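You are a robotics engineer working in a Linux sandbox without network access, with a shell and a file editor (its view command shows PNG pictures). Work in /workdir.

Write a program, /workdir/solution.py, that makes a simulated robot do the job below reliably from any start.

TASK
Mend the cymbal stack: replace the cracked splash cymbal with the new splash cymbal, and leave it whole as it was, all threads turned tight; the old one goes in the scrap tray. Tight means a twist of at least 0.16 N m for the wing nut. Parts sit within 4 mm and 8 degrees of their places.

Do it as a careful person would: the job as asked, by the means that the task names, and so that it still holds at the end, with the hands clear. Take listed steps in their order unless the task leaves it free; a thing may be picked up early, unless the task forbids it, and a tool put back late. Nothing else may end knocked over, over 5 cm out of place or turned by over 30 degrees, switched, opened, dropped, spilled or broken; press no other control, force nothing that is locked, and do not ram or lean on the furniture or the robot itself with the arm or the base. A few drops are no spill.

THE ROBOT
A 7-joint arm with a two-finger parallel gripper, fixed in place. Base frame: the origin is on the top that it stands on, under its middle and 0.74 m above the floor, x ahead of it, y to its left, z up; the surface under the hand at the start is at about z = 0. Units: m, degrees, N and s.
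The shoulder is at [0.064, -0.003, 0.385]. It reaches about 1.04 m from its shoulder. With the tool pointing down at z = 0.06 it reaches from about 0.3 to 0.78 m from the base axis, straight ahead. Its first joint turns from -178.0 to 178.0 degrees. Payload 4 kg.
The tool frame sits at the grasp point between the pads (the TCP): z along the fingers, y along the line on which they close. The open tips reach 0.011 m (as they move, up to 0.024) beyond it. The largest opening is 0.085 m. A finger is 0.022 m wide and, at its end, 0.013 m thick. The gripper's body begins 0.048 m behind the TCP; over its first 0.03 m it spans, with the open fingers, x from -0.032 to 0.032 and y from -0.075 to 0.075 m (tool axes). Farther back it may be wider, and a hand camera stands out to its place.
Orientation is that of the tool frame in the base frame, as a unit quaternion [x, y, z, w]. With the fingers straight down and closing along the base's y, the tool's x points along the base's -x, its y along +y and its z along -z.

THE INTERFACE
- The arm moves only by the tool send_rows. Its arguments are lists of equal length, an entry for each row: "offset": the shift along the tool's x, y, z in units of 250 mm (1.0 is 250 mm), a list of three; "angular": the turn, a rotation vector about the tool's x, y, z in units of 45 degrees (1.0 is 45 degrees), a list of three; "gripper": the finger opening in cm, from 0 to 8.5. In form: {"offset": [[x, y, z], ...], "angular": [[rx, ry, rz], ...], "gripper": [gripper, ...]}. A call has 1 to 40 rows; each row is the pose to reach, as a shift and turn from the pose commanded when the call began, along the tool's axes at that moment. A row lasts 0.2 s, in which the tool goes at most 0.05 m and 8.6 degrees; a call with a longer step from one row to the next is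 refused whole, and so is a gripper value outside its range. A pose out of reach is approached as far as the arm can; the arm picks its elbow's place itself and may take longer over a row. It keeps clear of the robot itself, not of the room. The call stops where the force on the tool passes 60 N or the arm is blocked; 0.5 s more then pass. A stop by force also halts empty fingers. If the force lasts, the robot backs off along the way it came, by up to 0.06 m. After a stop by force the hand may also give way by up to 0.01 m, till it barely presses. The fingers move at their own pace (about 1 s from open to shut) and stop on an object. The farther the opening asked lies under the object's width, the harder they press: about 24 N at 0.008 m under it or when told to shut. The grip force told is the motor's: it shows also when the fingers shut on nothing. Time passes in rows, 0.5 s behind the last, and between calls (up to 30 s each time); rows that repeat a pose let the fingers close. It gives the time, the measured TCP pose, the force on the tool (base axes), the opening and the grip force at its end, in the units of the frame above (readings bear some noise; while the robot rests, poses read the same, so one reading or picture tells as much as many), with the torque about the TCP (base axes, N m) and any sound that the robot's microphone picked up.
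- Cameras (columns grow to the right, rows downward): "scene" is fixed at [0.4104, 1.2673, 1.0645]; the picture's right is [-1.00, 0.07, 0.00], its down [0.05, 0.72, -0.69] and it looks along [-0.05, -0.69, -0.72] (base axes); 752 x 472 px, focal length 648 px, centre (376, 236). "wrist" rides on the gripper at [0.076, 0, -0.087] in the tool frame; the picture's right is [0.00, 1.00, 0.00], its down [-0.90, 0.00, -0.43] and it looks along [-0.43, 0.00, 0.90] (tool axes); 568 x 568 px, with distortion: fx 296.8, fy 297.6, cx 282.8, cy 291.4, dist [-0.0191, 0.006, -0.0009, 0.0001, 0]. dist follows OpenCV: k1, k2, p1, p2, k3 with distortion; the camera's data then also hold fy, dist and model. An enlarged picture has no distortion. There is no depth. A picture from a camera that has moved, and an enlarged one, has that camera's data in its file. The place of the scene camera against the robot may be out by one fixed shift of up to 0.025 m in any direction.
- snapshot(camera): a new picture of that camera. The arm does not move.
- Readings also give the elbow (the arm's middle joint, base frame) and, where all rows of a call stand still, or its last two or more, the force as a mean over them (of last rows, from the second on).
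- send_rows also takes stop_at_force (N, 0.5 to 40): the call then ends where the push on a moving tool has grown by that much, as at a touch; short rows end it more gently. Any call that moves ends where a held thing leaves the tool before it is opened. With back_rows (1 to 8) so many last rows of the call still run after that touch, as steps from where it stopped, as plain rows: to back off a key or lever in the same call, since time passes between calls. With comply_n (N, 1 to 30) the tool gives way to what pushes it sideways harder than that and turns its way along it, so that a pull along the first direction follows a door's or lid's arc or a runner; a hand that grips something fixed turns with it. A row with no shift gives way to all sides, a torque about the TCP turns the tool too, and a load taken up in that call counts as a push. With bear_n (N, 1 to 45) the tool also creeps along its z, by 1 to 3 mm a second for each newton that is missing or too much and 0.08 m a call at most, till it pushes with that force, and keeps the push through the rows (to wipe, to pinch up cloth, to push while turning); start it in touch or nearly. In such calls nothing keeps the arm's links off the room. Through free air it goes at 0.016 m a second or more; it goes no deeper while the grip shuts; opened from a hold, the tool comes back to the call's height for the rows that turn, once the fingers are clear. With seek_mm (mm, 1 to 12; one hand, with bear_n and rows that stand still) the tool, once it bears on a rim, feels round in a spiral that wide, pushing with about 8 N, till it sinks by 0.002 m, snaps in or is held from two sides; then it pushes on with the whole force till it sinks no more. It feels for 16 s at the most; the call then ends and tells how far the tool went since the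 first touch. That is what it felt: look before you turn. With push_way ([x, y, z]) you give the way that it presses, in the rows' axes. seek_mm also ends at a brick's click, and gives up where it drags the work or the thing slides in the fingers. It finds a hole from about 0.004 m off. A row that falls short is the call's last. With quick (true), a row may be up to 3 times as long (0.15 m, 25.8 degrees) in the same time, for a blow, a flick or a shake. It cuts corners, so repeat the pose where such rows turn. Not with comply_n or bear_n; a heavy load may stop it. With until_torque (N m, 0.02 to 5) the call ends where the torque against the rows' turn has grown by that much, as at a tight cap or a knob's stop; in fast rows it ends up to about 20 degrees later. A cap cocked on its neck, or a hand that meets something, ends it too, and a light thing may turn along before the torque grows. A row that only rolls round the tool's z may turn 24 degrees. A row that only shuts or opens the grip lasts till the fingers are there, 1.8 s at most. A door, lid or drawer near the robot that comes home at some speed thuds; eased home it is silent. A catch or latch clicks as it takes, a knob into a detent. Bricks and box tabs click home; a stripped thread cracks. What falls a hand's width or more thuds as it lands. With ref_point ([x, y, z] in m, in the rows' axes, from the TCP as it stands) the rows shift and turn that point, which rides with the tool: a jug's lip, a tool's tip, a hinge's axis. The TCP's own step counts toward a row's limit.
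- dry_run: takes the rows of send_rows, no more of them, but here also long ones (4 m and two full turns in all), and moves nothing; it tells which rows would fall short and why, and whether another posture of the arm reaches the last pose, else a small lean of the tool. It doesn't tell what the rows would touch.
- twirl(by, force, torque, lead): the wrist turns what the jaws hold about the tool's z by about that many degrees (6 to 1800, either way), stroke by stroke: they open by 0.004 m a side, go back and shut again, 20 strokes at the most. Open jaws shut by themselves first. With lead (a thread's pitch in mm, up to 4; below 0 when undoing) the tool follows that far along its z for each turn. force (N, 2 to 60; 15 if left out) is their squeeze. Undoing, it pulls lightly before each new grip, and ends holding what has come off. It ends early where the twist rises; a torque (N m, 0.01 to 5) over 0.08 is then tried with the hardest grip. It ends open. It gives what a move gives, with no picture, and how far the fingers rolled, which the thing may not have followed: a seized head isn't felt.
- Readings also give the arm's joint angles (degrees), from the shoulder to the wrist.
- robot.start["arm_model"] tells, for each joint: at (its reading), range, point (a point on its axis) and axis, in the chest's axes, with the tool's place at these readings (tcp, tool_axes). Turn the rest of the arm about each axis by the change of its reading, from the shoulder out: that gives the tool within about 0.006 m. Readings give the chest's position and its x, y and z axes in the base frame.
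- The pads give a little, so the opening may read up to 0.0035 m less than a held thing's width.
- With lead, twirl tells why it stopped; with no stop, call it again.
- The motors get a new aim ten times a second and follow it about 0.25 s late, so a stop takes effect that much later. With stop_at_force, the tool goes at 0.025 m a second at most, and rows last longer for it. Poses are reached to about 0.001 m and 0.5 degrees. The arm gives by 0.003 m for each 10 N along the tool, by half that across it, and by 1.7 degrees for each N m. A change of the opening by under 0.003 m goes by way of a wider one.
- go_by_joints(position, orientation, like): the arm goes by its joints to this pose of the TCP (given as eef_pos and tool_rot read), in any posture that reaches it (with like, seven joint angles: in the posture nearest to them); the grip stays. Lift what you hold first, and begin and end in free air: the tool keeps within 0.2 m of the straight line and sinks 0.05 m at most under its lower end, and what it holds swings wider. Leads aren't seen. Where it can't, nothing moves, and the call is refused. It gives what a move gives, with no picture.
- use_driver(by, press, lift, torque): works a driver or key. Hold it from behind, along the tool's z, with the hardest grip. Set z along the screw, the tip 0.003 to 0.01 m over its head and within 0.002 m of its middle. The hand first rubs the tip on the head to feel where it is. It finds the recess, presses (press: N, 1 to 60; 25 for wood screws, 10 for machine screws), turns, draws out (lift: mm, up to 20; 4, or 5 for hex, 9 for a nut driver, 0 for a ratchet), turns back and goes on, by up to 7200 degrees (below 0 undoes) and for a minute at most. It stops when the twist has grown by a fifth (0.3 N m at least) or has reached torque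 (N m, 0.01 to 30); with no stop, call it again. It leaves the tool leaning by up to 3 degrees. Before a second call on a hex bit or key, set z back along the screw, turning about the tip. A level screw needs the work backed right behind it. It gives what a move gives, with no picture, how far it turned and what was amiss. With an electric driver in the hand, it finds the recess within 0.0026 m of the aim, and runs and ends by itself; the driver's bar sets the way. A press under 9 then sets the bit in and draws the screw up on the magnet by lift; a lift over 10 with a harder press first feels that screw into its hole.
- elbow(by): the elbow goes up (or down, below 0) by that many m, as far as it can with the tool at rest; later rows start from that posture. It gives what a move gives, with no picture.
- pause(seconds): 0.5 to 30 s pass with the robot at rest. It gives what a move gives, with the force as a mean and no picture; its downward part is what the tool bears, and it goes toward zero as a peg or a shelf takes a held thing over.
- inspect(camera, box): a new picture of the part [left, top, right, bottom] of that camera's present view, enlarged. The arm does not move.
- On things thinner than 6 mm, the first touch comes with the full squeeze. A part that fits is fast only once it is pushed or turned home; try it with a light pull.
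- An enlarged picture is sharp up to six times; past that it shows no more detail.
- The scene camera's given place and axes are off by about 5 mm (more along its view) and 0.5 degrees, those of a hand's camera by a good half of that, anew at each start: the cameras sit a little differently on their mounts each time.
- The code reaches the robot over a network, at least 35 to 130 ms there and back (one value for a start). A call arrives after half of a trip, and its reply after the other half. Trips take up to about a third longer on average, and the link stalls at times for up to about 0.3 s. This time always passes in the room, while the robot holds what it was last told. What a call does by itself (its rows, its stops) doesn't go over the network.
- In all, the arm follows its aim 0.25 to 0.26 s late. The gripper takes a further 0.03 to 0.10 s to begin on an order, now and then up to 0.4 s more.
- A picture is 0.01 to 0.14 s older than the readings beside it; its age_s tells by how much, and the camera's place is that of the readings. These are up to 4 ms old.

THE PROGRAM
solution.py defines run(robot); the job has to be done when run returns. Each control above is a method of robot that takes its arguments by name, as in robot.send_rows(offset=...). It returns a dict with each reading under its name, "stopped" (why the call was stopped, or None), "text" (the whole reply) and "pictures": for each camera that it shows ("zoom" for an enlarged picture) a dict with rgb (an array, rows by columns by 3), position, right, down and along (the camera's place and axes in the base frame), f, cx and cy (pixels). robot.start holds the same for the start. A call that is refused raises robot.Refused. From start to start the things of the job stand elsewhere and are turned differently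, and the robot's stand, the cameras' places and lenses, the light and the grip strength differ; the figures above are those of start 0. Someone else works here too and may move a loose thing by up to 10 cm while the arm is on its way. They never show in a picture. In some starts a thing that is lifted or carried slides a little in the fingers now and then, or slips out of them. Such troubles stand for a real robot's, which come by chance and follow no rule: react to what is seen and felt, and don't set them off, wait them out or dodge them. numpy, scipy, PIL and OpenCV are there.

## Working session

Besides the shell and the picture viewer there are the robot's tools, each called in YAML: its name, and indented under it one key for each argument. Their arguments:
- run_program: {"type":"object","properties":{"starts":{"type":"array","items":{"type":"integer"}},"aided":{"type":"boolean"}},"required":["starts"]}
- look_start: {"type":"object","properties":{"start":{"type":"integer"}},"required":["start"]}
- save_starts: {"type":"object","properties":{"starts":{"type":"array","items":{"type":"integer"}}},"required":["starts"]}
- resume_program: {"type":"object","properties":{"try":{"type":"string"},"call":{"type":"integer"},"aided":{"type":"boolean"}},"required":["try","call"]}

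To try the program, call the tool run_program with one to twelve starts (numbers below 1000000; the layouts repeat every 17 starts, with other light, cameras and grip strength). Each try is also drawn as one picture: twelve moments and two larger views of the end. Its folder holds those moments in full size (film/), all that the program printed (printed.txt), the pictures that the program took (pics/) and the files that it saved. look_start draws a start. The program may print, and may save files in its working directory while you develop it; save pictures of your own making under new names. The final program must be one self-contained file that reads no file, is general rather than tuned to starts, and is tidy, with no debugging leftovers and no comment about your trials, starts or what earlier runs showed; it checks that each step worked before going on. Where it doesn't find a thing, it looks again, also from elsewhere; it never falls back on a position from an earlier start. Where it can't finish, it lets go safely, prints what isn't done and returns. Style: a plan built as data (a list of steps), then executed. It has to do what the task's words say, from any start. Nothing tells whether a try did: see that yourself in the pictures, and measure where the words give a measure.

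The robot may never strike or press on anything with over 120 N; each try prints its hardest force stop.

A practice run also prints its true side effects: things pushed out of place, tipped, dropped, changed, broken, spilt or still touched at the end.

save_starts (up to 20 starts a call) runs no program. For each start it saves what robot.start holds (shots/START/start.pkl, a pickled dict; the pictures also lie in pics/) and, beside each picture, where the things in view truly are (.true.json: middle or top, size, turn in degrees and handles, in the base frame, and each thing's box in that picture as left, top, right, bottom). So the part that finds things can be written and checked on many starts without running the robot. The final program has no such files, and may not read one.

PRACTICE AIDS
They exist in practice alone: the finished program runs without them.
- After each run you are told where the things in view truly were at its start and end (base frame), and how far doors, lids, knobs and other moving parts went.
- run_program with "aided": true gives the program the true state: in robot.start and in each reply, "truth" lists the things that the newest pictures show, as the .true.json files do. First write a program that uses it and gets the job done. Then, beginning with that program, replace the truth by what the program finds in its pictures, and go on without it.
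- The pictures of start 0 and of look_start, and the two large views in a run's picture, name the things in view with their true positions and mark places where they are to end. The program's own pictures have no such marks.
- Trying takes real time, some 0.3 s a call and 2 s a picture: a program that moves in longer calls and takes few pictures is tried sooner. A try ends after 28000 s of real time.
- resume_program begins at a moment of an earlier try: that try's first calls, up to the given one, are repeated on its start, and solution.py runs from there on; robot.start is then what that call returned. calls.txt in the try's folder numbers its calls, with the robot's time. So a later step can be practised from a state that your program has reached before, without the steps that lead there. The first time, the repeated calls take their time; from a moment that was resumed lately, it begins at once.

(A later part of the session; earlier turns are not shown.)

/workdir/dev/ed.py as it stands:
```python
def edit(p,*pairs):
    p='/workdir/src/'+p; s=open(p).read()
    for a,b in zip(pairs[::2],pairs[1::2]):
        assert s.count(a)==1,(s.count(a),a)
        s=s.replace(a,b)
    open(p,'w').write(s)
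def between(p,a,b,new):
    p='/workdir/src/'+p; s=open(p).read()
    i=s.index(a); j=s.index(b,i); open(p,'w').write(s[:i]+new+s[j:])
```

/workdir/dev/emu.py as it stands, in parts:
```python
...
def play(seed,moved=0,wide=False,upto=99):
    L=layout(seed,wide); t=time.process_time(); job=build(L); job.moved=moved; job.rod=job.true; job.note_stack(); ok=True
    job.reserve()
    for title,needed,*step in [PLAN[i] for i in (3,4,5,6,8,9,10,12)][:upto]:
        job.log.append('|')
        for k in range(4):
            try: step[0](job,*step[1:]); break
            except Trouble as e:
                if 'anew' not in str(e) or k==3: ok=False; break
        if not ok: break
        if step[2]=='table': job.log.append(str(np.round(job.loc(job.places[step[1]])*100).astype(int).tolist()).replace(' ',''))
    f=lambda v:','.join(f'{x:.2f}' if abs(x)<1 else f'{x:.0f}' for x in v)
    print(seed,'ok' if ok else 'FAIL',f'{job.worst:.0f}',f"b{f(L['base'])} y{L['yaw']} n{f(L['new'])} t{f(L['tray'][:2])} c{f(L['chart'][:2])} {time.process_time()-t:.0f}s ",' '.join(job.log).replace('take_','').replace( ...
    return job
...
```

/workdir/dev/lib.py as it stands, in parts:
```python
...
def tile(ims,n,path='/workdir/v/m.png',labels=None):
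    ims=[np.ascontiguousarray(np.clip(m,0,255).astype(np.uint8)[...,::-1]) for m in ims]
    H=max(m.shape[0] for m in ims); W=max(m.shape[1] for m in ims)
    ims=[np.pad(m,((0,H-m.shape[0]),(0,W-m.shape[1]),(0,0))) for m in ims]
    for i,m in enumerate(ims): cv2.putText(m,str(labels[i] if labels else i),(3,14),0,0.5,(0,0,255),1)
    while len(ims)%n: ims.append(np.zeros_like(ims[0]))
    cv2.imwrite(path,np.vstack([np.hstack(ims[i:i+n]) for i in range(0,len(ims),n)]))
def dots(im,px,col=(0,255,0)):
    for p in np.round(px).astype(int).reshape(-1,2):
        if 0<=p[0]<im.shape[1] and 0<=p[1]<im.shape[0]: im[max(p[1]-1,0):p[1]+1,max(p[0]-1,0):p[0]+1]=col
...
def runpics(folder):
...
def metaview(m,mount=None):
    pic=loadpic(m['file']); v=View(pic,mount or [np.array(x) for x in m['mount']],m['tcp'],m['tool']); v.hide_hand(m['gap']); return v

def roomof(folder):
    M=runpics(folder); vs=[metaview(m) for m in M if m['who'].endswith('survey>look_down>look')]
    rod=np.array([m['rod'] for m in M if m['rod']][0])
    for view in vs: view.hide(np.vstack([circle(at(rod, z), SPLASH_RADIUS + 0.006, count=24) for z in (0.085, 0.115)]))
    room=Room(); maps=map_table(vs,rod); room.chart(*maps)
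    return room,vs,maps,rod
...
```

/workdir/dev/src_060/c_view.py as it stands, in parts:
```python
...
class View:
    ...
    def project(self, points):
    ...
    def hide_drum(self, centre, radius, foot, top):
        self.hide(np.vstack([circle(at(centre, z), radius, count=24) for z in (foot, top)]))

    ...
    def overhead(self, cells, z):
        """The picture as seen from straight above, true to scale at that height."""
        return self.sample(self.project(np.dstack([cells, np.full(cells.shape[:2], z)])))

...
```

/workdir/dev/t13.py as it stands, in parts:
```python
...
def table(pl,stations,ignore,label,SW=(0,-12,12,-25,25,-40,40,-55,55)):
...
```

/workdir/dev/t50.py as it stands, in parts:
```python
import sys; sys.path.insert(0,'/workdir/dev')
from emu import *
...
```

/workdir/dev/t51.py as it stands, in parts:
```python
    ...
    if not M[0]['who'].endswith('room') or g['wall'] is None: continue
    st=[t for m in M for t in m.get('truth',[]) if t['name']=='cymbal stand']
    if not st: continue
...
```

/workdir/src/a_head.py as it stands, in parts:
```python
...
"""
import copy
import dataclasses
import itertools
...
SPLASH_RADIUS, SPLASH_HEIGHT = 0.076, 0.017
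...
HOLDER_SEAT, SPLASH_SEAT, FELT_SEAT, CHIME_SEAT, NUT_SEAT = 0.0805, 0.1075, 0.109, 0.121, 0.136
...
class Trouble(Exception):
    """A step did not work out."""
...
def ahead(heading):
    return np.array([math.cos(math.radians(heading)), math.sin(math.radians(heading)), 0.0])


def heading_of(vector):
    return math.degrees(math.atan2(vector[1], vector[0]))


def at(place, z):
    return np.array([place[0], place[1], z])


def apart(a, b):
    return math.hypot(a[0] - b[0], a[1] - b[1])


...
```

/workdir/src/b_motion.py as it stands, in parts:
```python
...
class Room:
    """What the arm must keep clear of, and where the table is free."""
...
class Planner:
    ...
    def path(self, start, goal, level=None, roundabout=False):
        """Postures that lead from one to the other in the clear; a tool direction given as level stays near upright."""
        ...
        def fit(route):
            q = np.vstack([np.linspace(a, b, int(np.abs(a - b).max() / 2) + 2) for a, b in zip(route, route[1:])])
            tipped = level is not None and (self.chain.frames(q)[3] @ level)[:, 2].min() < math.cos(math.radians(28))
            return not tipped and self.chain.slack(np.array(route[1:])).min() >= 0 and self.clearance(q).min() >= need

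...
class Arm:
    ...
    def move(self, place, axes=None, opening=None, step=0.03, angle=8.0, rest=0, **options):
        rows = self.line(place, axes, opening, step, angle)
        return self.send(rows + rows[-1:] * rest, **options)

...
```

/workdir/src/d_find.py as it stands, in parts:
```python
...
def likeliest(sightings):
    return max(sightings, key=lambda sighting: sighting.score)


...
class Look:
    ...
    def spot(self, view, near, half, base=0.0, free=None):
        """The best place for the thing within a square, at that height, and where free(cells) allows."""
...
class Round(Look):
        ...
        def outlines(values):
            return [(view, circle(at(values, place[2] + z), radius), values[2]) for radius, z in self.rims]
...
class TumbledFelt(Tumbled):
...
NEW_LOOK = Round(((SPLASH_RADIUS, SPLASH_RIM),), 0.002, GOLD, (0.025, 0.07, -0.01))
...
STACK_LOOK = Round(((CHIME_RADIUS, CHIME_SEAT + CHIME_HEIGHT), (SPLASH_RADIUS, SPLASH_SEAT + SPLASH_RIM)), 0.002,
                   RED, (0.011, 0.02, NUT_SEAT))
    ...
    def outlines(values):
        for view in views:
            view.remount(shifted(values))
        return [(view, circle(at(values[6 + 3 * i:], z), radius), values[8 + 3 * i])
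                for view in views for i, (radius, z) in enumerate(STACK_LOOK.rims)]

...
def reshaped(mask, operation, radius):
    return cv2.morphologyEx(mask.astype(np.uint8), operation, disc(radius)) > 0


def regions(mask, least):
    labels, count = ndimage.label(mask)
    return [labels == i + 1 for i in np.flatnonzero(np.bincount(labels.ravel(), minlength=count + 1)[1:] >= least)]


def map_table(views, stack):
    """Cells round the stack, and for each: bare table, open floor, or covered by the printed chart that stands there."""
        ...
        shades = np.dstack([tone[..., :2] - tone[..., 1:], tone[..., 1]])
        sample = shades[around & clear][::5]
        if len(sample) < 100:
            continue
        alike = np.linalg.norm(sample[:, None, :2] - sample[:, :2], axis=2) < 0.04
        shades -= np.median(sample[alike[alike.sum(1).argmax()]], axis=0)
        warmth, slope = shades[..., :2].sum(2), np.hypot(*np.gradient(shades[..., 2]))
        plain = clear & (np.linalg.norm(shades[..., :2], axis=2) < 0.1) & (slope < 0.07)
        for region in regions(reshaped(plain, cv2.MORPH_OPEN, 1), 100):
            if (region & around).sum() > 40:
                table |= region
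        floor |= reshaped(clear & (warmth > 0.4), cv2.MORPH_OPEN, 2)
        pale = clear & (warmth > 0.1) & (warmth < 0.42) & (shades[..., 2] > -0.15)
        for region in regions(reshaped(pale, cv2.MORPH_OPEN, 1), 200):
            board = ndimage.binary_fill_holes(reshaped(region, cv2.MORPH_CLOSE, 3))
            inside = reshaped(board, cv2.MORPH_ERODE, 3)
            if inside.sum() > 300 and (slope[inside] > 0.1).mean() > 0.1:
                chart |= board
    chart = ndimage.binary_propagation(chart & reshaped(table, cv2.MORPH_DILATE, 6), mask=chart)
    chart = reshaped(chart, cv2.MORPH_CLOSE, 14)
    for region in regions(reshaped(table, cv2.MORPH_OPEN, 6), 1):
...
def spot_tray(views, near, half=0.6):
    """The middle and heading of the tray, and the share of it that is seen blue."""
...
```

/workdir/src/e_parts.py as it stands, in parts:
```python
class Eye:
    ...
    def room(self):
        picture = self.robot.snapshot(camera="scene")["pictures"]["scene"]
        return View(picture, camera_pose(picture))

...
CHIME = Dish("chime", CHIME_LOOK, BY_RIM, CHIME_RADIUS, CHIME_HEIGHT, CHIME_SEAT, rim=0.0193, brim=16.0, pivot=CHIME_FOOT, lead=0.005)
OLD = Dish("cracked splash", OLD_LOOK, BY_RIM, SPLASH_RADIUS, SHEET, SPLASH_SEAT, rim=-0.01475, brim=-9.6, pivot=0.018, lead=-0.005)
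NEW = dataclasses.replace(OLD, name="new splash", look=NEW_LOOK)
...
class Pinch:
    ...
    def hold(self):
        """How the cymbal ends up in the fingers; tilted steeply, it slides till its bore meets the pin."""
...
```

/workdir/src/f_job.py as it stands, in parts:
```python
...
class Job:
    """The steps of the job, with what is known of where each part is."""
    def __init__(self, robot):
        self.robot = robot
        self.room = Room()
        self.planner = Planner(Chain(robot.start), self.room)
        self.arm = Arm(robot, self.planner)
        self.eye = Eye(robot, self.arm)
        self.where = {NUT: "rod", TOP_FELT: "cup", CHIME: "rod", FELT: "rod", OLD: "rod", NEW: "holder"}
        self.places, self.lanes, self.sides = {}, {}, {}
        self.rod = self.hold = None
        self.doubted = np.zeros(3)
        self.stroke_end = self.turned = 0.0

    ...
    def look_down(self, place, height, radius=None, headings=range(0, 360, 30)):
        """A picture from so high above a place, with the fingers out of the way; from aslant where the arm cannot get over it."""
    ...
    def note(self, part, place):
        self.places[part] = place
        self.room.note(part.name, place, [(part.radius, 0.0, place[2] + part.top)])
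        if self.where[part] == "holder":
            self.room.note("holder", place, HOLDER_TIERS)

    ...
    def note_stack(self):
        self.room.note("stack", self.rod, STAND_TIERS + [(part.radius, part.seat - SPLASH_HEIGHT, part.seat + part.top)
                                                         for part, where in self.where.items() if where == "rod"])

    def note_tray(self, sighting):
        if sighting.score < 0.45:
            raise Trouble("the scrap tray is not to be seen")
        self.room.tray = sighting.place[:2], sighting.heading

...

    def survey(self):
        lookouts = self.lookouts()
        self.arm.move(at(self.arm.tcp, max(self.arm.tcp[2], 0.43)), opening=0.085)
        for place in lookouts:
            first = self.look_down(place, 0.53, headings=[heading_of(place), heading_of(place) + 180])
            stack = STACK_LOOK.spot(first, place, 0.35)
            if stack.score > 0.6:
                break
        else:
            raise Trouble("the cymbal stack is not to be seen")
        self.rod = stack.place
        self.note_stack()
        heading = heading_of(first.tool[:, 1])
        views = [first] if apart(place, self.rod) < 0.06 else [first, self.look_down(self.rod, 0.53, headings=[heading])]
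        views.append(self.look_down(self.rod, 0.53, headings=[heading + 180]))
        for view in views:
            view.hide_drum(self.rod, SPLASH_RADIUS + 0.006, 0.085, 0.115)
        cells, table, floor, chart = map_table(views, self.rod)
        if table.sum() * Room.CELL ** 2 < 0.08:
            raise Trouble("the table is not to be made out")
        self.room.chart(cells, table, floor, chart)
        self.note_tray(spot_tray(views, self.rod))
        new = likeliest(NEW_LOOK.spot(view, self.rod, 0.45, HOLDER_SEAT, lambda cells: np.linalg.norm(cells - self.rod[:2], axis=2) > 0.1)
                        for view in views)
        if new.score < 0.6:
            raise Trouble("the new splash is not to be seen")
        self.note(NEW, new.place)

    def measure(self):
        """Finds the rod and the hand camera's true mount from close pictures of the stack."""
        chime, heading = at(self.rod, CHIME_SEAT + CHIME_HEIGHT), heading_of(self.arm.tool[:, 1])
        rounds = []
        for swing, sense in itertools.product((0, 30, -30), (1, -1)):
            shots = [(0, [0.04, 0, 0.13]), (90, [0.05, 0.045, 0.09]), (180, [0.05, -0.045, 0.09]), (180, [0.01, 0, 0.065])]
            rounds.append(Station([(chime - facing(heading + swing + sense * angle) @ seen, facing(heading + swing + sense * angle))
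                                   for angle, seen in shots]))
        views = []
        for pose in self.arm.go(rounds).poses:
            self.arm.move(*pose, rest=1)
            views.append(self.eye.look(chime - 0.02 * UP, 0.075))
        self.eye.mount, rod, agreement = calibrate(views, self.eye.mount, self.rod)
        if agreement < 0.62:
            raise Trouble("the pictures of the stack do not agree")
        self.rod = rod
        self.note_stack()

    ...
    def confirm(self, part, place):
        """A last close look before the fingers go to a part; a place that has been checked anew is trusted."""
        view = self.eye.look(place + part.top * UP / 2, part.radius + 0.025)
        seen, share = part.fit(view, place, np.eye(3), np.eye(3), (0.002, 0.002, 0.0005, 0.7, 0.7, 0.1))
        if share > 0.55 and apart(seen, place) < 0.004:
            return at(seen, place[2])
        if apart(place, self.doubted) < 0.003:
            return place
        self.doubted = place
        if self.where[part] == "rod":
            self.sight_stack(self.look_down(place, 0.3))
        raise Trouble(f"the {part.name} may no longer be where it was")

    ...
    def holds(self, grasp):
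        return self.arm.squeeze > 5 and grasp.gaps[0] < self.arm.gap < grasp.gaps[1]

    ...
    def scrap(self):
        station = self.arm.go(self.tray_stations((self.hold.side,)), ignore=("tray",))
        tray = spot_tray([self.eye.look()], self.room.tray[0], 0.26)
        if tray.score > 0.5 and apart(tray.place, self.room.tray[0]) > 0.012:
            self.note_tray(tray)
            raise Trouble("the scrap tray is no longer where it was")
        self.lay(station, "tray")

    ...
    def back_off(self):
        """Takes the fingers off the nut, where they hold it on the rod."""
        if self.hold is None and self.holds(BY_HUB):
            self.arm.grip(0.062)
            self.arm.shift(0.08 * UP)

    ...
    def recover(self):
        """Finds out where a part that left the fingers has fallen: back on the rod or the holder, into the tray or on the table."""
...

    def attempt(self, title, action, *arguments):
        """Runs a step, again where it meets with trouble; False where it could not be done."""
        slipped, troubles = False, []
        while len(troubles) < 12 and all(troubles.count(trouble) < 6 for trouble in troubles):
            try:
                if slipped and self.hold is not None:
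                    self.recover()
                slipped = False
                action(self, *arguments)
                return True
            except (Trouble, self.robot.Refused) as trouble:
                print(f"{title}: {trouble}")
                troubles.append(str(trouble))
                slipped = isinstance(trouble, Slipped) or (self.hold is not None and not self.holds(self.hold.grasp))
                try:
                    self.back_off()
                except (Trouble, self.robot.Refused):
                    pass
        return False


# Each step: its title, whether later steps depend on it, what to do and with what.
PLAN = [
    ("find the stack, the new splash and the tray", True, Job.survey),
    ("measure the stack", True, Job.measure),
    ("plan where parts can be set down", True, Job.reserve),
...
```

View /workdir/v/m.png

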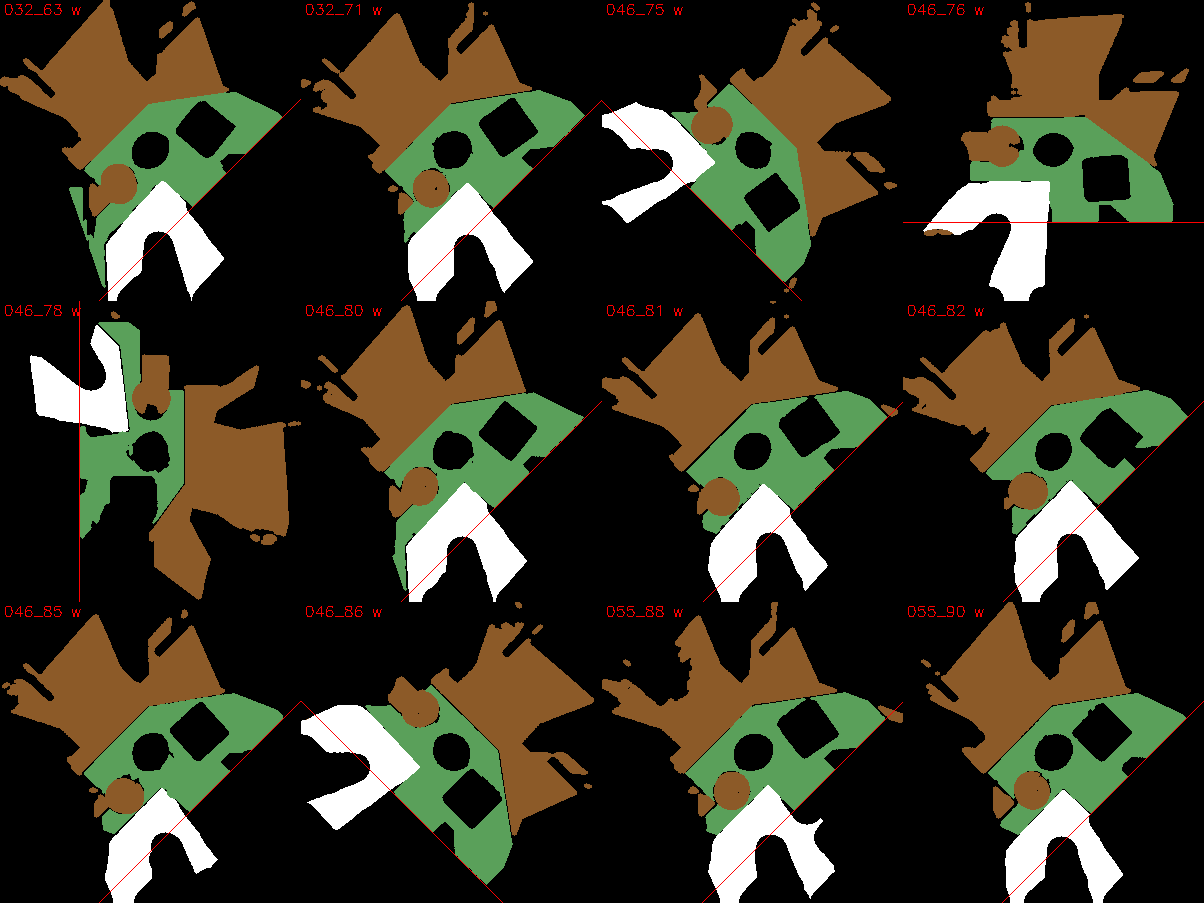

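```bash
cd /workdir && cat > dev/t53.py <<'EOF'
from lib import *
cv2.setNumThreads(1)
runs=[r for r in sorted(glob.glob('/workdir/runs/0[3456]*')) if os.path.exists(r+'/meta.json')]
out=[]
for run in runs:
    try:
        M=runpics(run)
        if not M[0]['who'].endswith('room'): continue
        room,vs,(cells,table,floor,chart),rod=roomof(run)
    except Exception as e: continue
    around = np.abs(np.linalg.norm(cells - rod[:2], axis=2) - 0.14) < 0.04
    for view in vs:
        colours, clear = view.overhead(cells, 0.0)
        tone = np.log(cv2.GaussianBlur(colours, (0, 0), 0.7) + 6)
        shades = np.dstack([tone[..., :2] - tone[..., 1:], tone[..., 1]])
        sample = shades[around & clear][::5]
        if len(sample)<100: continue
        alike = np.linalg.norm(sample[:, None, :2] - sample[:, :2], axis=2) < 0.04
        shades -= np.median(sample[alike[alike.sum(1).argmax()]], axis=0)
        warmth, slope = shades[..., :2].sum(2), np.hypot(*np.gradient(shades[..., 2]))
        c=reshaped(chart,cv2.MORPH_ERODE,4)&clear&(slope<0.05); t=reshaped(table,cv2.MORPH_ERODE,2)&clear
        if c.sum()<500: continue
        P=lambda a:np.percentile(a,[5,50,95]).round(2)
        out.append((np.median(warmth[c]),os.path.basename(run),'paper w',P(warmth[c]),'rg %.2f gb %.2f'%tuple(np.median(shades[c],axis=0)[:2]),'b',P(shades[c][:,2]),'table w',P(warmth[t]),'b',P(shades[t][:,2])))
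out.sort(key=lambda o:o[0])
for o in out[:14]+out[-5:]: print(*o[1:])
print(len(out))
EOF
cd dev && python3 t53.py
```

```text
062_start119 paper w [0.1  0.11 0.14] rg 0.07 gb 0.04 b [0.07 0.3  0.42] table w [-0.04 -0.    0.01] b [-0.49 -0.19  0.15]
060_start106 paper w [0.1  0.11 0.26] rg 0.07 gb 0.04 b [0.06 0.38 0.45] table w [-0.03 -0.01  0.02] b [-0.7  -0.2   0.17]
060_start101 paper w [0.1  0.11 0.14] rg 0.07 gb 0.05 b [0.01 0.26 0.34] table w [-0.03 -0.01  0.01] b [-0.47 -0.25  0.07]
060_start99 paper w [0.1  0.12 0.15] rg 0.08 gb 0.04 b [0.07 0.32 0.43] table w [-0.02 -0.01  0.01] b [-0.56 -0.16  0.13]
055_start87 paper w [0.1  0.12 0.15] rg 0.08 gb 0.04 b [0.09 0.35 0.41] table w [-0.02 -0.01  0.01] b [-0.49 -0.19  0.16]
046_start85 paper w [0.1  0.12 0.16] rg 0.08 gb 0.04 b [-0.1   0.22  0.28] table w [-0.03 -0.01  0.01] b [-0.71 -0.28  0.13]
060_start109 paper w [0.11 0.12 0.14] rg 0.07 gb 0.05 b [0.17 0.43 0.48] table w [-0.01 -0.    0.02] b [-0.38 -0.09  0.18]
062_start113 paper w [0.1  0.12 0.14] rg 0.07 gb 0.05 b [0.15 0.36 0.46] table w [-0.02 -0.01  0.01] b [-0.43 -0.12  0.19]
060_start109 paper w [0.11 0.12 0.16] rg 0.07 gb 0.05 b [0.15 0.36 0.42] table w [-0.01 -0.    0.02] b [-0.27 -0.03  0.15]
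046_start82 paper w [0.11 0.12 0.17] rg 0.08 gb 0.05 b [-0.08  0.24  0.32] table w [-0.03 -0.01  0.01] b [-0.69 -0.25  0.14]
046_start77 paper w [0.11 0.12 0.15] rg 0.07 gb 0.05 b [0.   0.2  0.29] table w [-0.05 -0.02  0.02] b [-0.87 -0.38  0.08]
060_start106 paper w [0.12 0.13 0.17] rg 0.08 gb 0.05 b [0.2  0.4  0.42] table w [-0.02 -0.01  0.02] b [-0.59 -0.05  0.21]
060_start110 paper w [0.1  0.13 0.15] rg 0.08 gb 0.05 b [-0.01  0.23  0.29] table w [-0.03 -0.01  0.02] b [-0.75 -0.31  0.11]
060_start102 paper w [0.11 0.13 0.17] rg 0.08 gb 0.05 b [-0.08  0.24  0.39] table w [-0.05  0.01  0.02] b [-0.53 -0.22  0.14]
055_start93 paper w [0.21 0.23 0.24] rg 0.13 gb 0.10 b [0.02 0.25 0.38] table w [-0.02  0.05  0.11] b [-0.62 -0.28  0.24]
062_start116 paper w [0.22 0.23 0.24] rg 0.14 gb 0.08 b [-0.01  0.17  0.35] table w [-0.02  0.04  0.11] b [-0.56 -0.23  0.25]
055_start93 paper w [0.22 0.23 0.42] rg 0.13 gb 0.10 b [-0.13  0.27  0.31] table w [-0.02  0.01  0.07] b [-0.21 -0.03  0.34]
062_start120 paper w [0.2  0.23 0.25] rg 0.14 gb 0.10 b [-0.06  0.25  0.44] table w [-0.01  0.06  0.11] b [-0.43 -0.13  0.31]
062_start120 paper w [0.22 0.23 0.29] rg 0.13 gb 0.10 b [0.14 0.3  0.33] table w [-0.02  0.03  0.09] b [-0.43 -0.06  0.24]
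75
```

```bash
cd /workdir/dev && cat > /tmp/e.py <<'EOF'
import sys; sys.path.insert(0,'/workdir/dev')
from ed import *
edit('d_find.py','''        for region in regions(reshaped(plain, cv2.MORPH_OPEN, 1), 100):
            if (region & around).sum() > 40:
                table |= region
''','''        bare = np.zeros_like(plain)
        for region in regions(reshaped(plain, cv2.MORPH_OPEN, 1), 100):
            if (region & around).sum() > 40 and np.percentile(warmth[region & around], 25) < 0.055:
                bare |= region
        table |= bare
''','''pale = clear & (warmth > 0.1) &''','''pale = clear & ~bare & (warmth > 0.06) &''')
EOF
cat > t52.py <<'EOF'
from lib import *
cv2.setNumThreads(1)
SAT=float(sys.argv[1]) if len(sys.argv)>1 else 1
_mt=map_table
import lib
def mt(vs,rod):
    for v in vs:
        l=np.log(v.rgb+6); m=l.mean(2,keepdims=True); v.rgb=(np.exp(m+SAT*(l-m))-6).clip(0,255).astype('f4')
    return _mt(vs,rod)
lib.map_table=mt
runs=[r for r in sorted(glob.glob('/workdir/runs/0[3-9]*')) if os.path.exists(r+'/meta.json')]
out=[]; ims=[]; labs=[]
for run in runs:
    try:
        M=runpics(run)
        if not M[0]['who'].endswith('room'): continue
        st=[t for m in M for t in m['truth'] if t['name']=='cymbal stand'][0]
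        room,vs,(cells,table,floor,chart),rod=roomof(run)
    except Exception as e: continue
    n,d=room.wall; u=ahead(st['yaw'])[:2]; w=ahead(st['yaw']+90)[:2]; c=np.array(st['centre'][:2])
    v=(d-(c-0.1*u)@n)/(w@n); U,V=(cells-c)@u,(cells-c)@w
    lf=[t for m in M for t in m['truth'] if 'leaflet' in t['name']]
    a=b=e=-1
    if lf:
        lf=lf[0]; d=cells-lf['centre'][:2]; du,dv=d@ahead(lf['yaw'])[:2],d@ahead(lf['yaw']+90)[:2]; foot=(np.abs(du)<0.2)&(np.abs(dv)<0.088)&(U<0.3)
        a=(foot&table).sum(); b=room.tall_distance[foot&(dv<0)].max()*1000
        e=(chart&(V<0.33)&((du<-0.27)|(dv<-0.125))).sum()
    off=(table&((V>0.37)|(V<-0.185))).sum()
    bad=abs(v-0.353)>0.01 or a>20 or b>15 or off>15 or e>30
    out.append(('%s w%.0f onchart%d gap%.0f off%d extra%d area%.2f'%(os.path.basename(run).replace('_start','_'),v*1000-353,a,b,off,e,table.sum()*25e-6),bad))
    if bad:
        m=np.zeros((*table.shape,3)); m[table]=(90,160,90); m[floor]=(140,90,40); m[chart]=(255,255,255); m[np.abs(cells@room.wall[0]-room.wall[1])<0.003]=(255,0,0); ims.append(m[::-1]); labs.append(out[-1][0][:8])
A=[float(o.split('area')[1]) for o,_ in out]
print('sat',SAT,len(out),'runs; least area',min(A),'mean %.3f'%np.mean(A),'bad',sum(b for _,b in out)); print('\n'.join([o for o,b in out if b][:6]))
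if ims: tile(ims[:12],4,labels=labs)
EOF
for s in 0.8 1 1.3; do python3 t52.py $s; done; python3 /tmp/e.py; echo AFTER; for s in 0.65 0.8 1.3 1; do python3 t52.py $s; done
```

```text
sat 0.8 50 runs; least area 0.2 mean 0.248 bad 10
046_77 w140 onchart33 gap7 off769 extra0 area0.28
046_82 w-0 onchart0 gap28 off0 extra0 area0.24
046_85 w-3 onchart0 gap1000 off0 extra0 area0.25
055_87 w-2 onchart0 gap25 off0 extra0 area0.24
060_101 w2 onchart0 gap94 off0 extra0 area0.25
060_106 w-5 onchart0 gap1000 off0 extra0 area0.27
sat 1.0 50 runs; least area 0.2 mean 0.246 bad 0

sat 1.3 50 runs; least area 0.2 mean 0.242 bad 3
046_84 w25 onchart0 gap0 off173 extra0 area0.27
055_93 w-19 onchart0 gap0 off0 extra0 area0.21
062_120 w-14 onchart0 gap0 off0 extra0 area0.22
AFTER
sat 0.65 50 runs; least area 0.2 mean 0.247 bad 0

sat 0.8 50 runs; least area 0.2 mean 0.247 bad 0

sat 1.3 50 runs; least area 0.2 mean 0.242 bad 3
046_84 w25 onchart0 gap0 off173 extra0 area0.27
055_93 w-19 onchart0 gap0 off0 extra0 area0.21
062_120 w-14 onchart0 gap0 off0 extra0 area0.22
sat 1.0 50 runs; least area 0.2 mean 0.246 bad 0
```

```bash
cd /workdir/dev && cat > t54.py <<'EOF'
from lib import *
ims=[];labs=[]; stats={}
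for run in sorted(glob.glob('/workdir/runs/06[02]*')):
    M=runpics(run); k=0
    for m in M:
        if not m['who'].endswith('take_dish>confirm>look'): continue
        cands=[(p,t) for p,n in ((NEW,'new splash cymbal'),(OLD,'cracked splash cymbal'),(CHIME,'cup chime')) for t in m['T'].get(n,[])]
        v=metaview(m)
        part,t=min(cands,key=lambda c:np.linalg.norm(v.project(np.array(c[1]['centre']))-np.array(v.rgb.shape[:2])/2)+(200 if c[0] is OLD and any(p is CHIME and apart(x['centre'],c[1]['centre'])<0.01 for p,x in cands) else 0))
        place=at(t['centre'],round(t['foot_top_z'][0],3) if part is CHIME else (HOLDER_SEAT if t['centre'][2]<0.09 else SPLASH_SEAT))
        seen,share=part.fit(v,place,np.eye(3),np.eye(3),(0.002,0.002,0.0005,0.7,0.7,0.1))
        stats.setdefault(part.name+(' t' if place[2]<0.02 else ''),[]).append('%.2f'%share+('!%.0f'%(apart(seen,place)*1e3) if apart(seen,place)>0.003 else ''))
        if share<0.62 and len(ims)<8:
            im=v.rgb*(0.4+0.6*v.clear[...,None]); dots(im,v.project(seen+part.outlines(v,place,np.eye(3))[0])); ims.append(cv2.resize(im,(380,380))); labs.append(f'{os.path.basename(run)} {share:.2f} {apart(seen,place)*1e3:.1f}')
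for k,v in stats.items(): print(k,' '.join(sorted(v)))
m=[m for m in runpics('/workdir/runs/062_start129') if m['who'].endswith('scrap>look')]
for x in m[:1]:
    v=metaview(x); ims.append(cv2.resize(v.rgb*(0.4+0.6*v.clear[...,None]),(380,380))); labs.append('tray')
for run in sorted(glob.glob('/workdir/runs/06[02]*')):
    for x in runpics(run):
        if x['who'].endswith('scrap>look') and 'scrap tray' in x['T']:
            t=x['T']['scrap tray'][0]; c=np.array(t.get('top',t.get('centre'))); s=spot_tray([metaview(x)],c,0.26); print('%.2f/%.0f'%(s.score,apart(s.place,c)*1e3),end=' ')
tile(ims,4,labels=labs)
EOF
python3 t54.py
```

```text
chime 0.95 0.95 0.96 0.96 0.96 0.96 0.97 0.97 0.97 0.97 0.97 0.98 0.98 0.98 0.98 0.98 0.98 0.98 0.99 0.99 0.99 0.99 0.99 0.99
cracked splash 0.48 0.56 0.60 0.62 0.62 0.67 0.70 0.73 0.74 0.75 0.75 0.76 0.77 0.78 0.78 0.78 0.79 0.79 0.80 0.80 0.82 0.82 0.83 0.83 0.84
new splash 0.48 0.48 0.48 0.50 0.50 0.50 0.64 0.70 0.75 0.77 0.78 0.78 0.79 0.81 0.81 0.82 0.82 0.83 0.83 0.83 0.83 0.84 0.84 0.85 0.89 0.92 0.92
chime t 0.83 0.85 0.92 0.93 0.94 0.95 0.95 0.95 0.96 0.96 0.97 0.98 0.98 0.98 0.99 0.99 1.00 1.00 1.00 1.00 1.00 1.00 1.00
0.75/2 0.78/1 0.78/1 0.77/3 0.77/2 0.81/1 0.73/4 0.75/2 0.74/1 0.76/1 0.75/7 0.77/1 0.75/1 0.73/2 0.76/2 0.76/1 0.23/1 0.49/4 0.76/1 0.76/4 0.77/1 0.77/2 0.73/2 0.52/10 0.61/1 
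```

View /workdir/v/m.png

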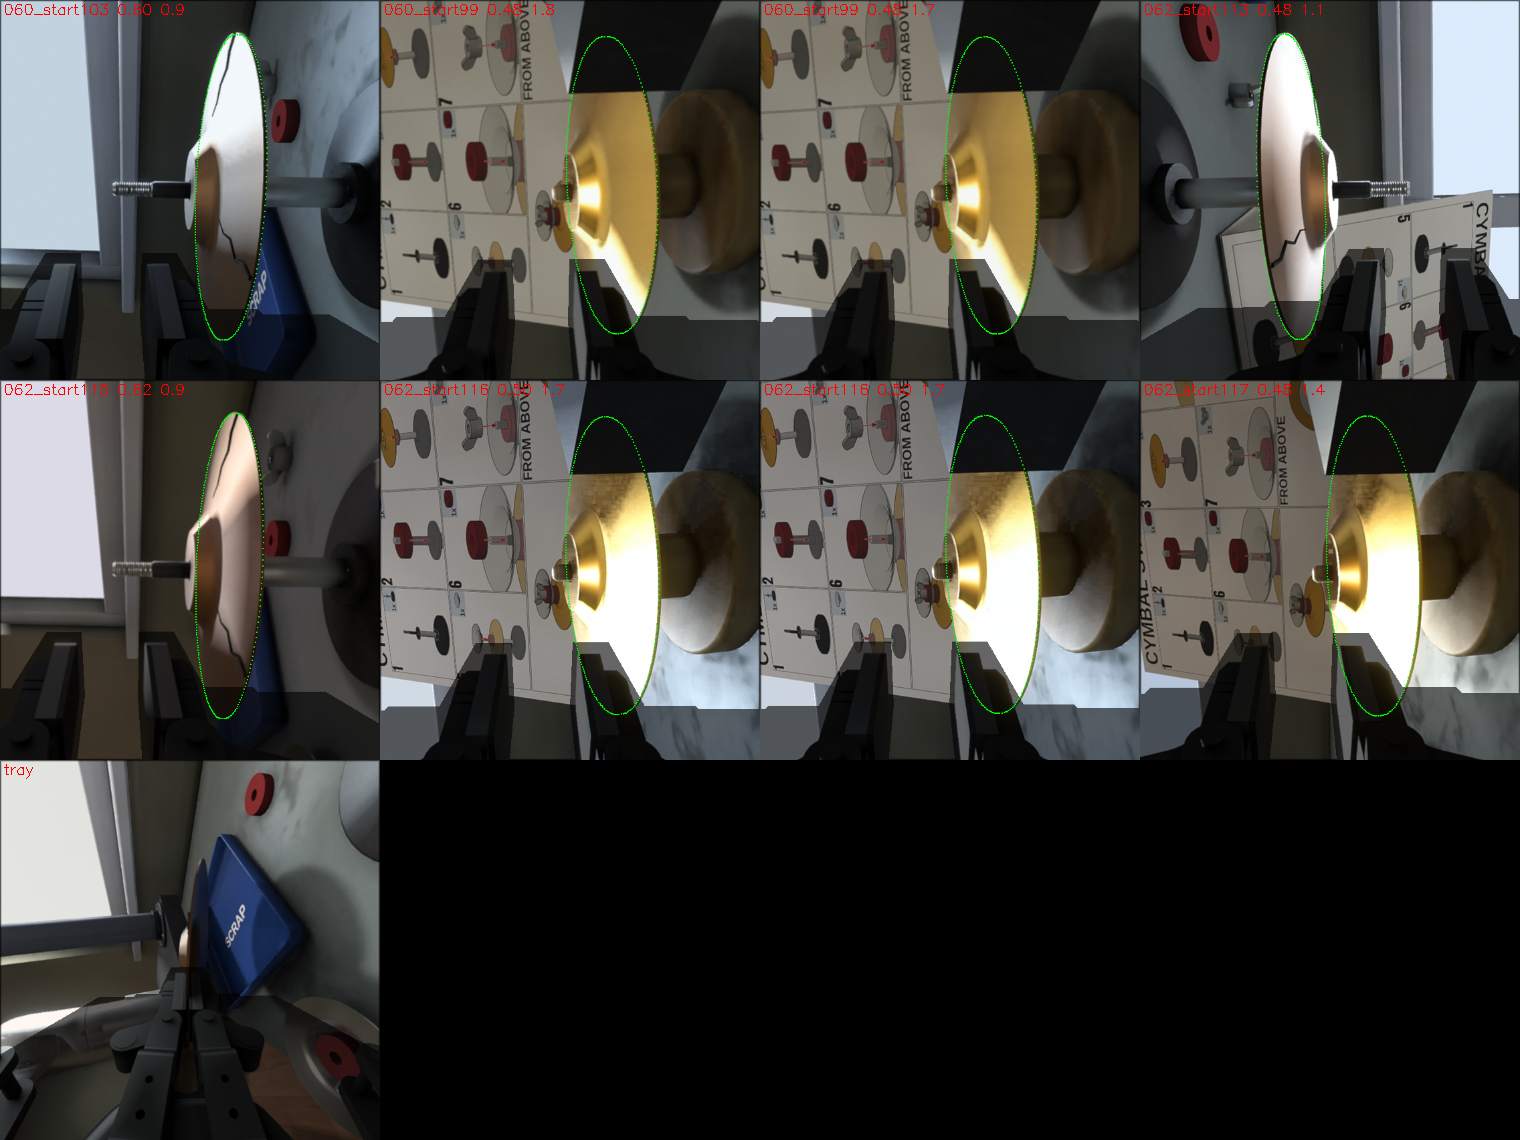

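```bash
cd /workdir/dev && cat > t55.py <<'EOF'
from lib import *
stats=[]; r=np.random.default_rng(0)
for run in sorted(glob.glob('/workdir/runs/06[02]*')):
    M=runpics(run); k=0
    for m in M:
        if not m['who'].endswith('take_dish>confirm>look'): continue
        cands=[(p,t) for p,n in ((NEW,'new splash cymbal'),(OLD,'cracked splash cymbal'),(CHIME,'cup chime')) for t in m['T'].get(n,[])]
        v=metaview(m)
        part,t=min(cands,key=lambda c:np.linalg.norm(v.project(np.array(c[1]['centre']))-np.array(v.rgb.shape[:2])/2)+(200 if c[0] is OLD and any(p is CHIME and apart(x['centre'],c[1]['centre'])<0.01 for p,x in cands) else 0))
        place=at(t['centre'],round(t['foot_top_z'][0],3) if part is CHIME else (HOLDER_SEAT if t['centre'][2]<0.09 else SPLASH_SEAT))
        for i in range(4):
            d=r.uniform(0.012,0.06); p=place+d*ahead(r.uniform(0,360))
            seen,share=part.fit(v,p,np.eye(3),np.eye(3),(0.002,0.002,0.0005,0.7,0.7,0.1))
            if apart(seen,p)<0.004: stats.append((round(share,2),round(d*1000),part.name))
print(len(stats),sorted(stats)[-14:])
EOF
python3 t55.py
```

```text
396 [(np.float64(0.28), 50, 'chime'), (np.float64(0.29), 18, 'cracked splash'), (np.float64(0.29), 21, 'cracked splash'), (np.float64(0.29), 45, 'chime'), (np.float64(0.3), 35, 'new splash'), (np.float64(0.31), 22, 'cracked splash'), (np.float64(0.31), 41, 'new splash'), (np.float64(0.31), 44, 'chime'), (np.float64(0.32), 36, 'cracked splash'), (np.float64(0.32), 36, 'new splash'), (np.float64(0.33), 52, 'chime'), (np.float64(0.34), 50, 'chime'), (np.float64(0.35), 53, 'new splash'), (np.float64(0.37), 43, 'new splash')]
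```

```bash
cd /workdir/dev && cat > /tmp/e.py <<'EOF'
import sys; sys.path.insert(0,'/workdir/dev')
from ed import *
edit('f_job.py','if share > 0.55 and apart(seen, place) < 0.004:','if share > 0.44 and apart(seen, place) < 0.004:',
'if tray.score > 0.5 and apart(tray.place, self.room.tray[0]) > 0.012:','if tray.score > 0.45 and apart(tray.place, self.room.tray[0]) > (0.012 if tray.score > 0.65 else 0.03):',
'''        self.rod = self.hold = None
''','''        self.rod = self.hold = None
        self.overviews = []
''',
'''    ("find the stack, the new splash and the tray", True, Job.survey),
''','''    ("find the stack", True, Job.find_stack),
    ("find the table, the tray and the new splash", True, Job.survey),
''')
between('f_job.py','    def survey(self):','    def measure(self):','''    def find_stack(self):
        """Finds the stack, and takes pictures of what is round it from straight above."""
        lookouts = self.lookouts()
        self.arm.move(at(self.arm.tcp, max(self.arm.tcp[2], 0.43)), opening=0.085)
        for place in lookouts:
            first = self.look_down(place, 0.53, headings=[heading_of(place), heading_of(place) + 180])
            stack = STACK_LOOK.spot(first, place, 0.35)
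            if stack.score > 0.6:
                break
        else:
            raise Trouble("the cymbal stack is not to be seen")
        self.rod = stack.place
        self.note_stack()
        heading = heading_of(first.tool[:, 1])
        swings = (180,) if apart(place, self.rod) < 0.06 else (0, 180)
        self.overviews = [first] + [self.look_down(self.rod, 0.53, headings=[heading + swing]) for swing in swings]

    def survey(self):
        """Takes in what is round the stack; as long as something is missing, with one more picture from another side."""
        for side in (0, 90, 270, 180):
            try:
                return self.take_in(self.overviews)
            except Trouble:
                heading = heading_of(self.rod) + side
                self.overviews.append(self.look_down(self.rod + 0.12 * ahead(heading), 0.53, headings=[heading - 90, heading + 90]))
        self.take_in(self.overviews)

    def take_in(self, views):
        for view in views:
            view.hide_drum(self.rod, SPLASH_RADIUS + 0.006, 0.085, 0.115)
        cells, table, floor, chart = map_table(views, self.rod)
        if table.sum() * Room.CELL ** 2 < 0.08:
            raise Trouble("the table is not to be made out")
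        self.room.chart(cells, table, floor, chart)
        self.note_tray(spot_tray(views, self.rod))
        new = likeliest(NEW_LOOK.spot(view, self.rod, 0.45, HOLDER_SEAT, lambda cells: np.linalg.norm(cells - self.rod[:2], axis=2) > 0.1)
                        for view in views)
        if new.score < 0.6:
            raise Trouble("the new splash is not to be seen")
        self.note(NEW, new.place)

''')
between('f_job.py','    def attempt(self','\n\n# Each step: its title','''    def attempt(self, title, action, *arguments):
        """Runs a step, again where it fails in whatever way; False where it could not be done."""
        slipped, troubles = False, []
        while len(troubles) < 12 and all(troubles.count(trouble) < 6 for trouble in troubles):
            try:
                if slipped and self.hold is not None:
                    self.recover()
                slipped = False
                action(self, *arguments)
                return True
            except Exception as trouble:
                print(f"{title}: {trouble}")
                troubles.append(str(trouble))
                slipped = isinstance(trouble, Slipped) or (self.hold is not None and not self.holds(self.hold.grasp))
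                with contextlib.suppress(Trouble, self.robot.Refused):
                    self.back_off()
        return False
''')
edit('a_head.py','import copy\n','import contextlib\nimport copy\n')
EOF
python3 /tmp/e.py; sed -i "s/m\['who'\].endswith('survey>look_down>look')/m['who'].endswith(('survey>look_down>look','find_stack>look_down>look'))/" lib.py; sed -i 's/for i in (3,4,5,6,8,9,10,12)/for i in (4,5,6,7,9,10,11,13)/' emu.py; cd ..; dev/build.sh; grep -hoiE "sound[^|]*" runs/06*/trace.txt | sort | uniq -c; for r in runs/062*; do grep -E "survey|lookouts" -A3 $r/trace.txt | grep -E "spot r54" | awk '{printf "%s ",$(NF-1)}'; grep -E "spot r76" $r/trace.txt | head -2 | awk '{printf "n%s ",$(NF-1)}'; echo; done
```

```text
2032 solution.py
0.92 0.39 0.95 n0.92 n0.94 
0.24 0.33 0.96 n0.95 n0.92 
0.71 0.58 0.95 n0.94 n0.94 
0.48 0.62 0.97 n0.93 n0.94 
0.87 0.52 0.97 n0.92 n0.93 
0.98 0.66 0.97 n0.94 n0.93 
0.78 0.78 0.95 n0.96 n0.95 
0.84 0.60 0.98 n0.91 n0.91 
0.43 0.73 0.94 n0.91 n0.90 
0.80 0.66 0.95 n0.92 n0.94 
0.90 0.69 0.95 n0.96 n0.96 
0.75 0.73 0.96 n0.91 n0.90 
```

```bash
cd /workdir; grep -hoiE "\| [^|]*|g[0-9.]+/[0-9]+ [a-zA-Z].{0,50}" runs/0[456]*/trace.txt | sed -E 's/g[0-9.]+\/[0-9]+ //; s/[0-9]+/N/g' | grep -vE "^(q\[|PIC)" | cut -c1-70 | sort | uniq -c | sort -rn | head -20; grep -o "startswith((.*" dev/probe.py | cut -c1-400
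```

```text
    505 stopped in row N: the force on the tool changed by 
    222 stopped in row N: the force on the tool changed by
     63 stops so far: N, the hardest at N N
     40 stopped in row N: the torque grew by the amount as
     15 stopped in row N: the torque grew by the amount ask
     14 out of reach, approached as far as the arm can: row
     10 | stopped in row N: it sank and bears again, or is held from two sides
      8 the tool went since the first touch: [-N.N, -N.N
      6 stops so far: N, the hardest at N N | stopped in r
      6 stopped in row N: the held thing left the tool; the
      4 the tool went since the first touch: [-N.N, N.N
      2 heard: thud
      1 | stopped: the force on the tool passed its limit at N N (the readings
      1 the tool went since the first touch: [N.N, -N.N,
      1 the tool went since the first touch: [-N.N, N.N,
startswith(('time', 'eef_pos', 'tool_rot', 'ft_force', 'torque', 'finger_gap', 'gripper_force', 'joint angles', 'elbow', 'chest', 'joints allow', 'truth', 'mean force'))]
```

```bash
cd /workdir; for f in 2 3 5 6 7 9; do echo "## x$f"; cut -c1-170 dev/x$f.py | head -22; done; grep -l "left the fingers\|not in the fingers" runs/*/printed.txt | tr '\n' ' '
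```

```text
## x2
def tru(spy, key):
    return [t for t in (spy.last.get('truth') or []) if key in t['name']]
def show(job, spy, tag):
    out = []
    for t in spy.last.get('truth') or []:
        if any(k in t['name'] for k in KEYS):
            c = np.array(t['centre']); out.append(f"{t['name'].split()[-1][:3]} r{apart(c, job.rod)*1e3:.0f} z{c[2]*1e3:.0f} t{t.get('tilt')}")
    print(tag, '; '.join(out))
def test(job, spy):
    spy.rnd = np.random.default_rng(SEED)
    _rec = Job.recover
    def rec(self):
        p = self.arm.tcp.copy(); b = self.bore(); _rec(self)
        self.look_down(at(b, 0), 0.45); show(job, spy, f'drop at r{apart(b, job.rod)*1e3:.0f} z{b[2]*1e3:.0f}:')
    Job.recover = rec
    goals = ['rod', 'table'] if job.where[PART] == 'table' else ['table', 'rod']
    for i in range(N):
        left = [int(spy.rnd.integers(0, 2))]
        def inj(who, name, kw):
            if not any(w in who for w in WHO) or name not in ('go_by_joints', 'send_rows'): return False
            left[0] -= 1; return left[0] < 0
        spy.inject = inj
## x3
def tru(spy, key):
    return [t for t in (spy.last.get('truth') or []) if key in t['name']]
def test(job, spy):
    arm = job.arm; rnd = np.random.default_rng(SEED)
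    home = job.places[NUT].copy()
    _loc = Job.locate
    def loc(self, part):
        s = _loc(self, part); t = tru(spy, 'nut')
        print(f'  seen t{s.tilt:.0f} h{s.heading:.0f} s{s.score:.2f} r{apart(s.place, self.rod)*1e3:.0f}', t and f"true t{t[0]['tilt']} y{t[0]['yaw']:.0f} off {apart(t[0]
        return s
    Job.locate = loc
    def get(self):
        if self.hold is None: self.take_knob(NUT)
        if self.hold.makeshift: self.park(); raise Trouble('anew')
    for i in range(N):
        if not job.attempt('take', get): return
        if i == N - 1: break
        print('drop', i)
        pitch = rnd.uniform(10, 45)
        arm.go([Station([(at(home, z), facing(h, p, s))], cost=z * 50 + abs(p - pitch) / 5 + rnd.random() * 3) for h in range(0, 360, 20) for s in (1, -1) for z in (0.07,
        arm.grip(0.06); arm.shift(-0.04 * arm.axes[:, 2]); job.recover()
    job.park()
## x5
def test(job, spy):
    arm = job.arm; arm.place, arm.axes, arm.opening = arm.tcp, arm.tool, 0
    pinch = Pinch(CHIME, at(job.rod, CHIME_SEAT), heading_of(arm.tool[:, 2]), 16, 1 if arm.tool[2, 1] > 0 else -1, CHIME.lead)
    job.took(pinch.hold()); job.recover()
    for i in STEPS:
        title, _, *step = PLAN[i]
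        if not job.attempt(title, *step): break
    print({k.name: v for k, v in job.where.items()})
## x6
def show(job, spy, tag):
    out = []; T = spy.last.get('truth') or []; ch = [t for t in T if 'chime' in t['name']]
    for t in T:
        c = np.array(t.get('centre', [0, 0, 0]))
        if 'chime' in t['name']: out.append(f"chime r{apart(c, job.rod)*1e3:.0f} z{c[2]*1e3:.0f} t{t.get('tilt')}")
        if 'felt' in t['name'] and not (0.095 < c[2] < 0.117 and apart(c, job.rod) < 0.004): out.append(f"felt c{apart(c, ch[0]['centre'])*1e3 if ch else -1:.0f} z{c[2]*1
    print(tag, '; '.join(out))
def test(job, spy):
    arm = job.arm; rnd = np.random.default_rng(SEED)
    _loc = Job.locate
    def loc(self, part):
        s = _loc(self, part)
        if part is TOP_FELT: print(f'  seen t{s.tilt:.0f} s{s.score:.2f} z{s.place[2]*1e3:.0f}')
        return s
    Job.locate = loc
    def take(self):
        if self.hold is None: self.take_dish(CHIME)
    for i in range(N):
        if not job.attempt('take', take): return
        if ONROD: arm.shift((rnd.uniform(0.152, 0.165) - job.bore()[2]) * UP - 0.004 * ahead(heading_of(arm.tool[:, 2])))
        else:
            arm.go(job.chime_stations((job.hold.side,)), ignore=(), level=job.level()); arm.shift((rnd.uniform(*H) - job.bore()[2]) * UP)
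## x7
def test(job, spy):
    for k in range(N):
        if not job.attempt('off', Job.bring, CHIME, 'table'): return
        if job.where[TOP_FELT] != 'cup': break
        if k == N - 1: return
        if not job.attempt('on', Job.bring, CHIME, 'rod'): return
    for i in STEPS:
        title, _, *step = PLAN[i]
        if not job.attempt(title, *step): break
    print({k.name: v for k, v in job.where.items()})
## x9
def test(job, spy):
    job.grip_nut(range(0, 101, 20)); job.arm.grip(0.062); job.arm.shift(0.06 * UP)
    ch = job.planner.chain
    def step(f):
        q = job.arm.joints[None]; p0, A0 = job.arm.place, job.arm.axes; f()
        sw = Rotation.from_matrix(job.arm.axes @ A0.T).as_rotvec(degrees=True)
        for k in np.linspace(0, 1, 5)[1:]: q = ch.follow(q, (p0 + k * (job.arm.place - p0))[None], (turn(k * sw) @ A0)[None])[0]
        print(np.round(job.arm.joints).astype(int).tolist(), 'model', np.round(q[0]).astype(int).tolist())
    step(lambda: None)
    for to in (90, 180, 90, 0, 90, 180, 90): step(lambda: job.roll(to, 22.5, 0.0))
    step(lambda: job.arm.shift(0.08 * UP)); step(lambda: job.arm.shift(np.array([0.1, 0, 0]))); step(lambda: job.arm.move(job.arm.place, turn([0, -25, 0]) @ job.arm.axes)
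    step(lambda: job.arm.move(job.arm.place, turn([0, 0, 40]) @ job.arm.axes))
runs/023_start49/printed.txt runs/029_start41/printed.txt runs/031_start64/printed.txt runs/031_start66/printed.txt runs/031_start71/printed.txt runs/039_start63/printed.txt runs/040_start63/printed.txt runs/042_start63/printed.txt runs/043_start63/printed.txt runs/044_start63/printed.txt runs/045_start63/printed.txt runs/046_start77/printed.txt runs/049_start77/printed.txt runs/050_start77/printed.txt runs/055_start92/printed.txt runs/060_start103/printed.txt runs/060_start112/printed.txt runs/061_start112/printed.txt 
```

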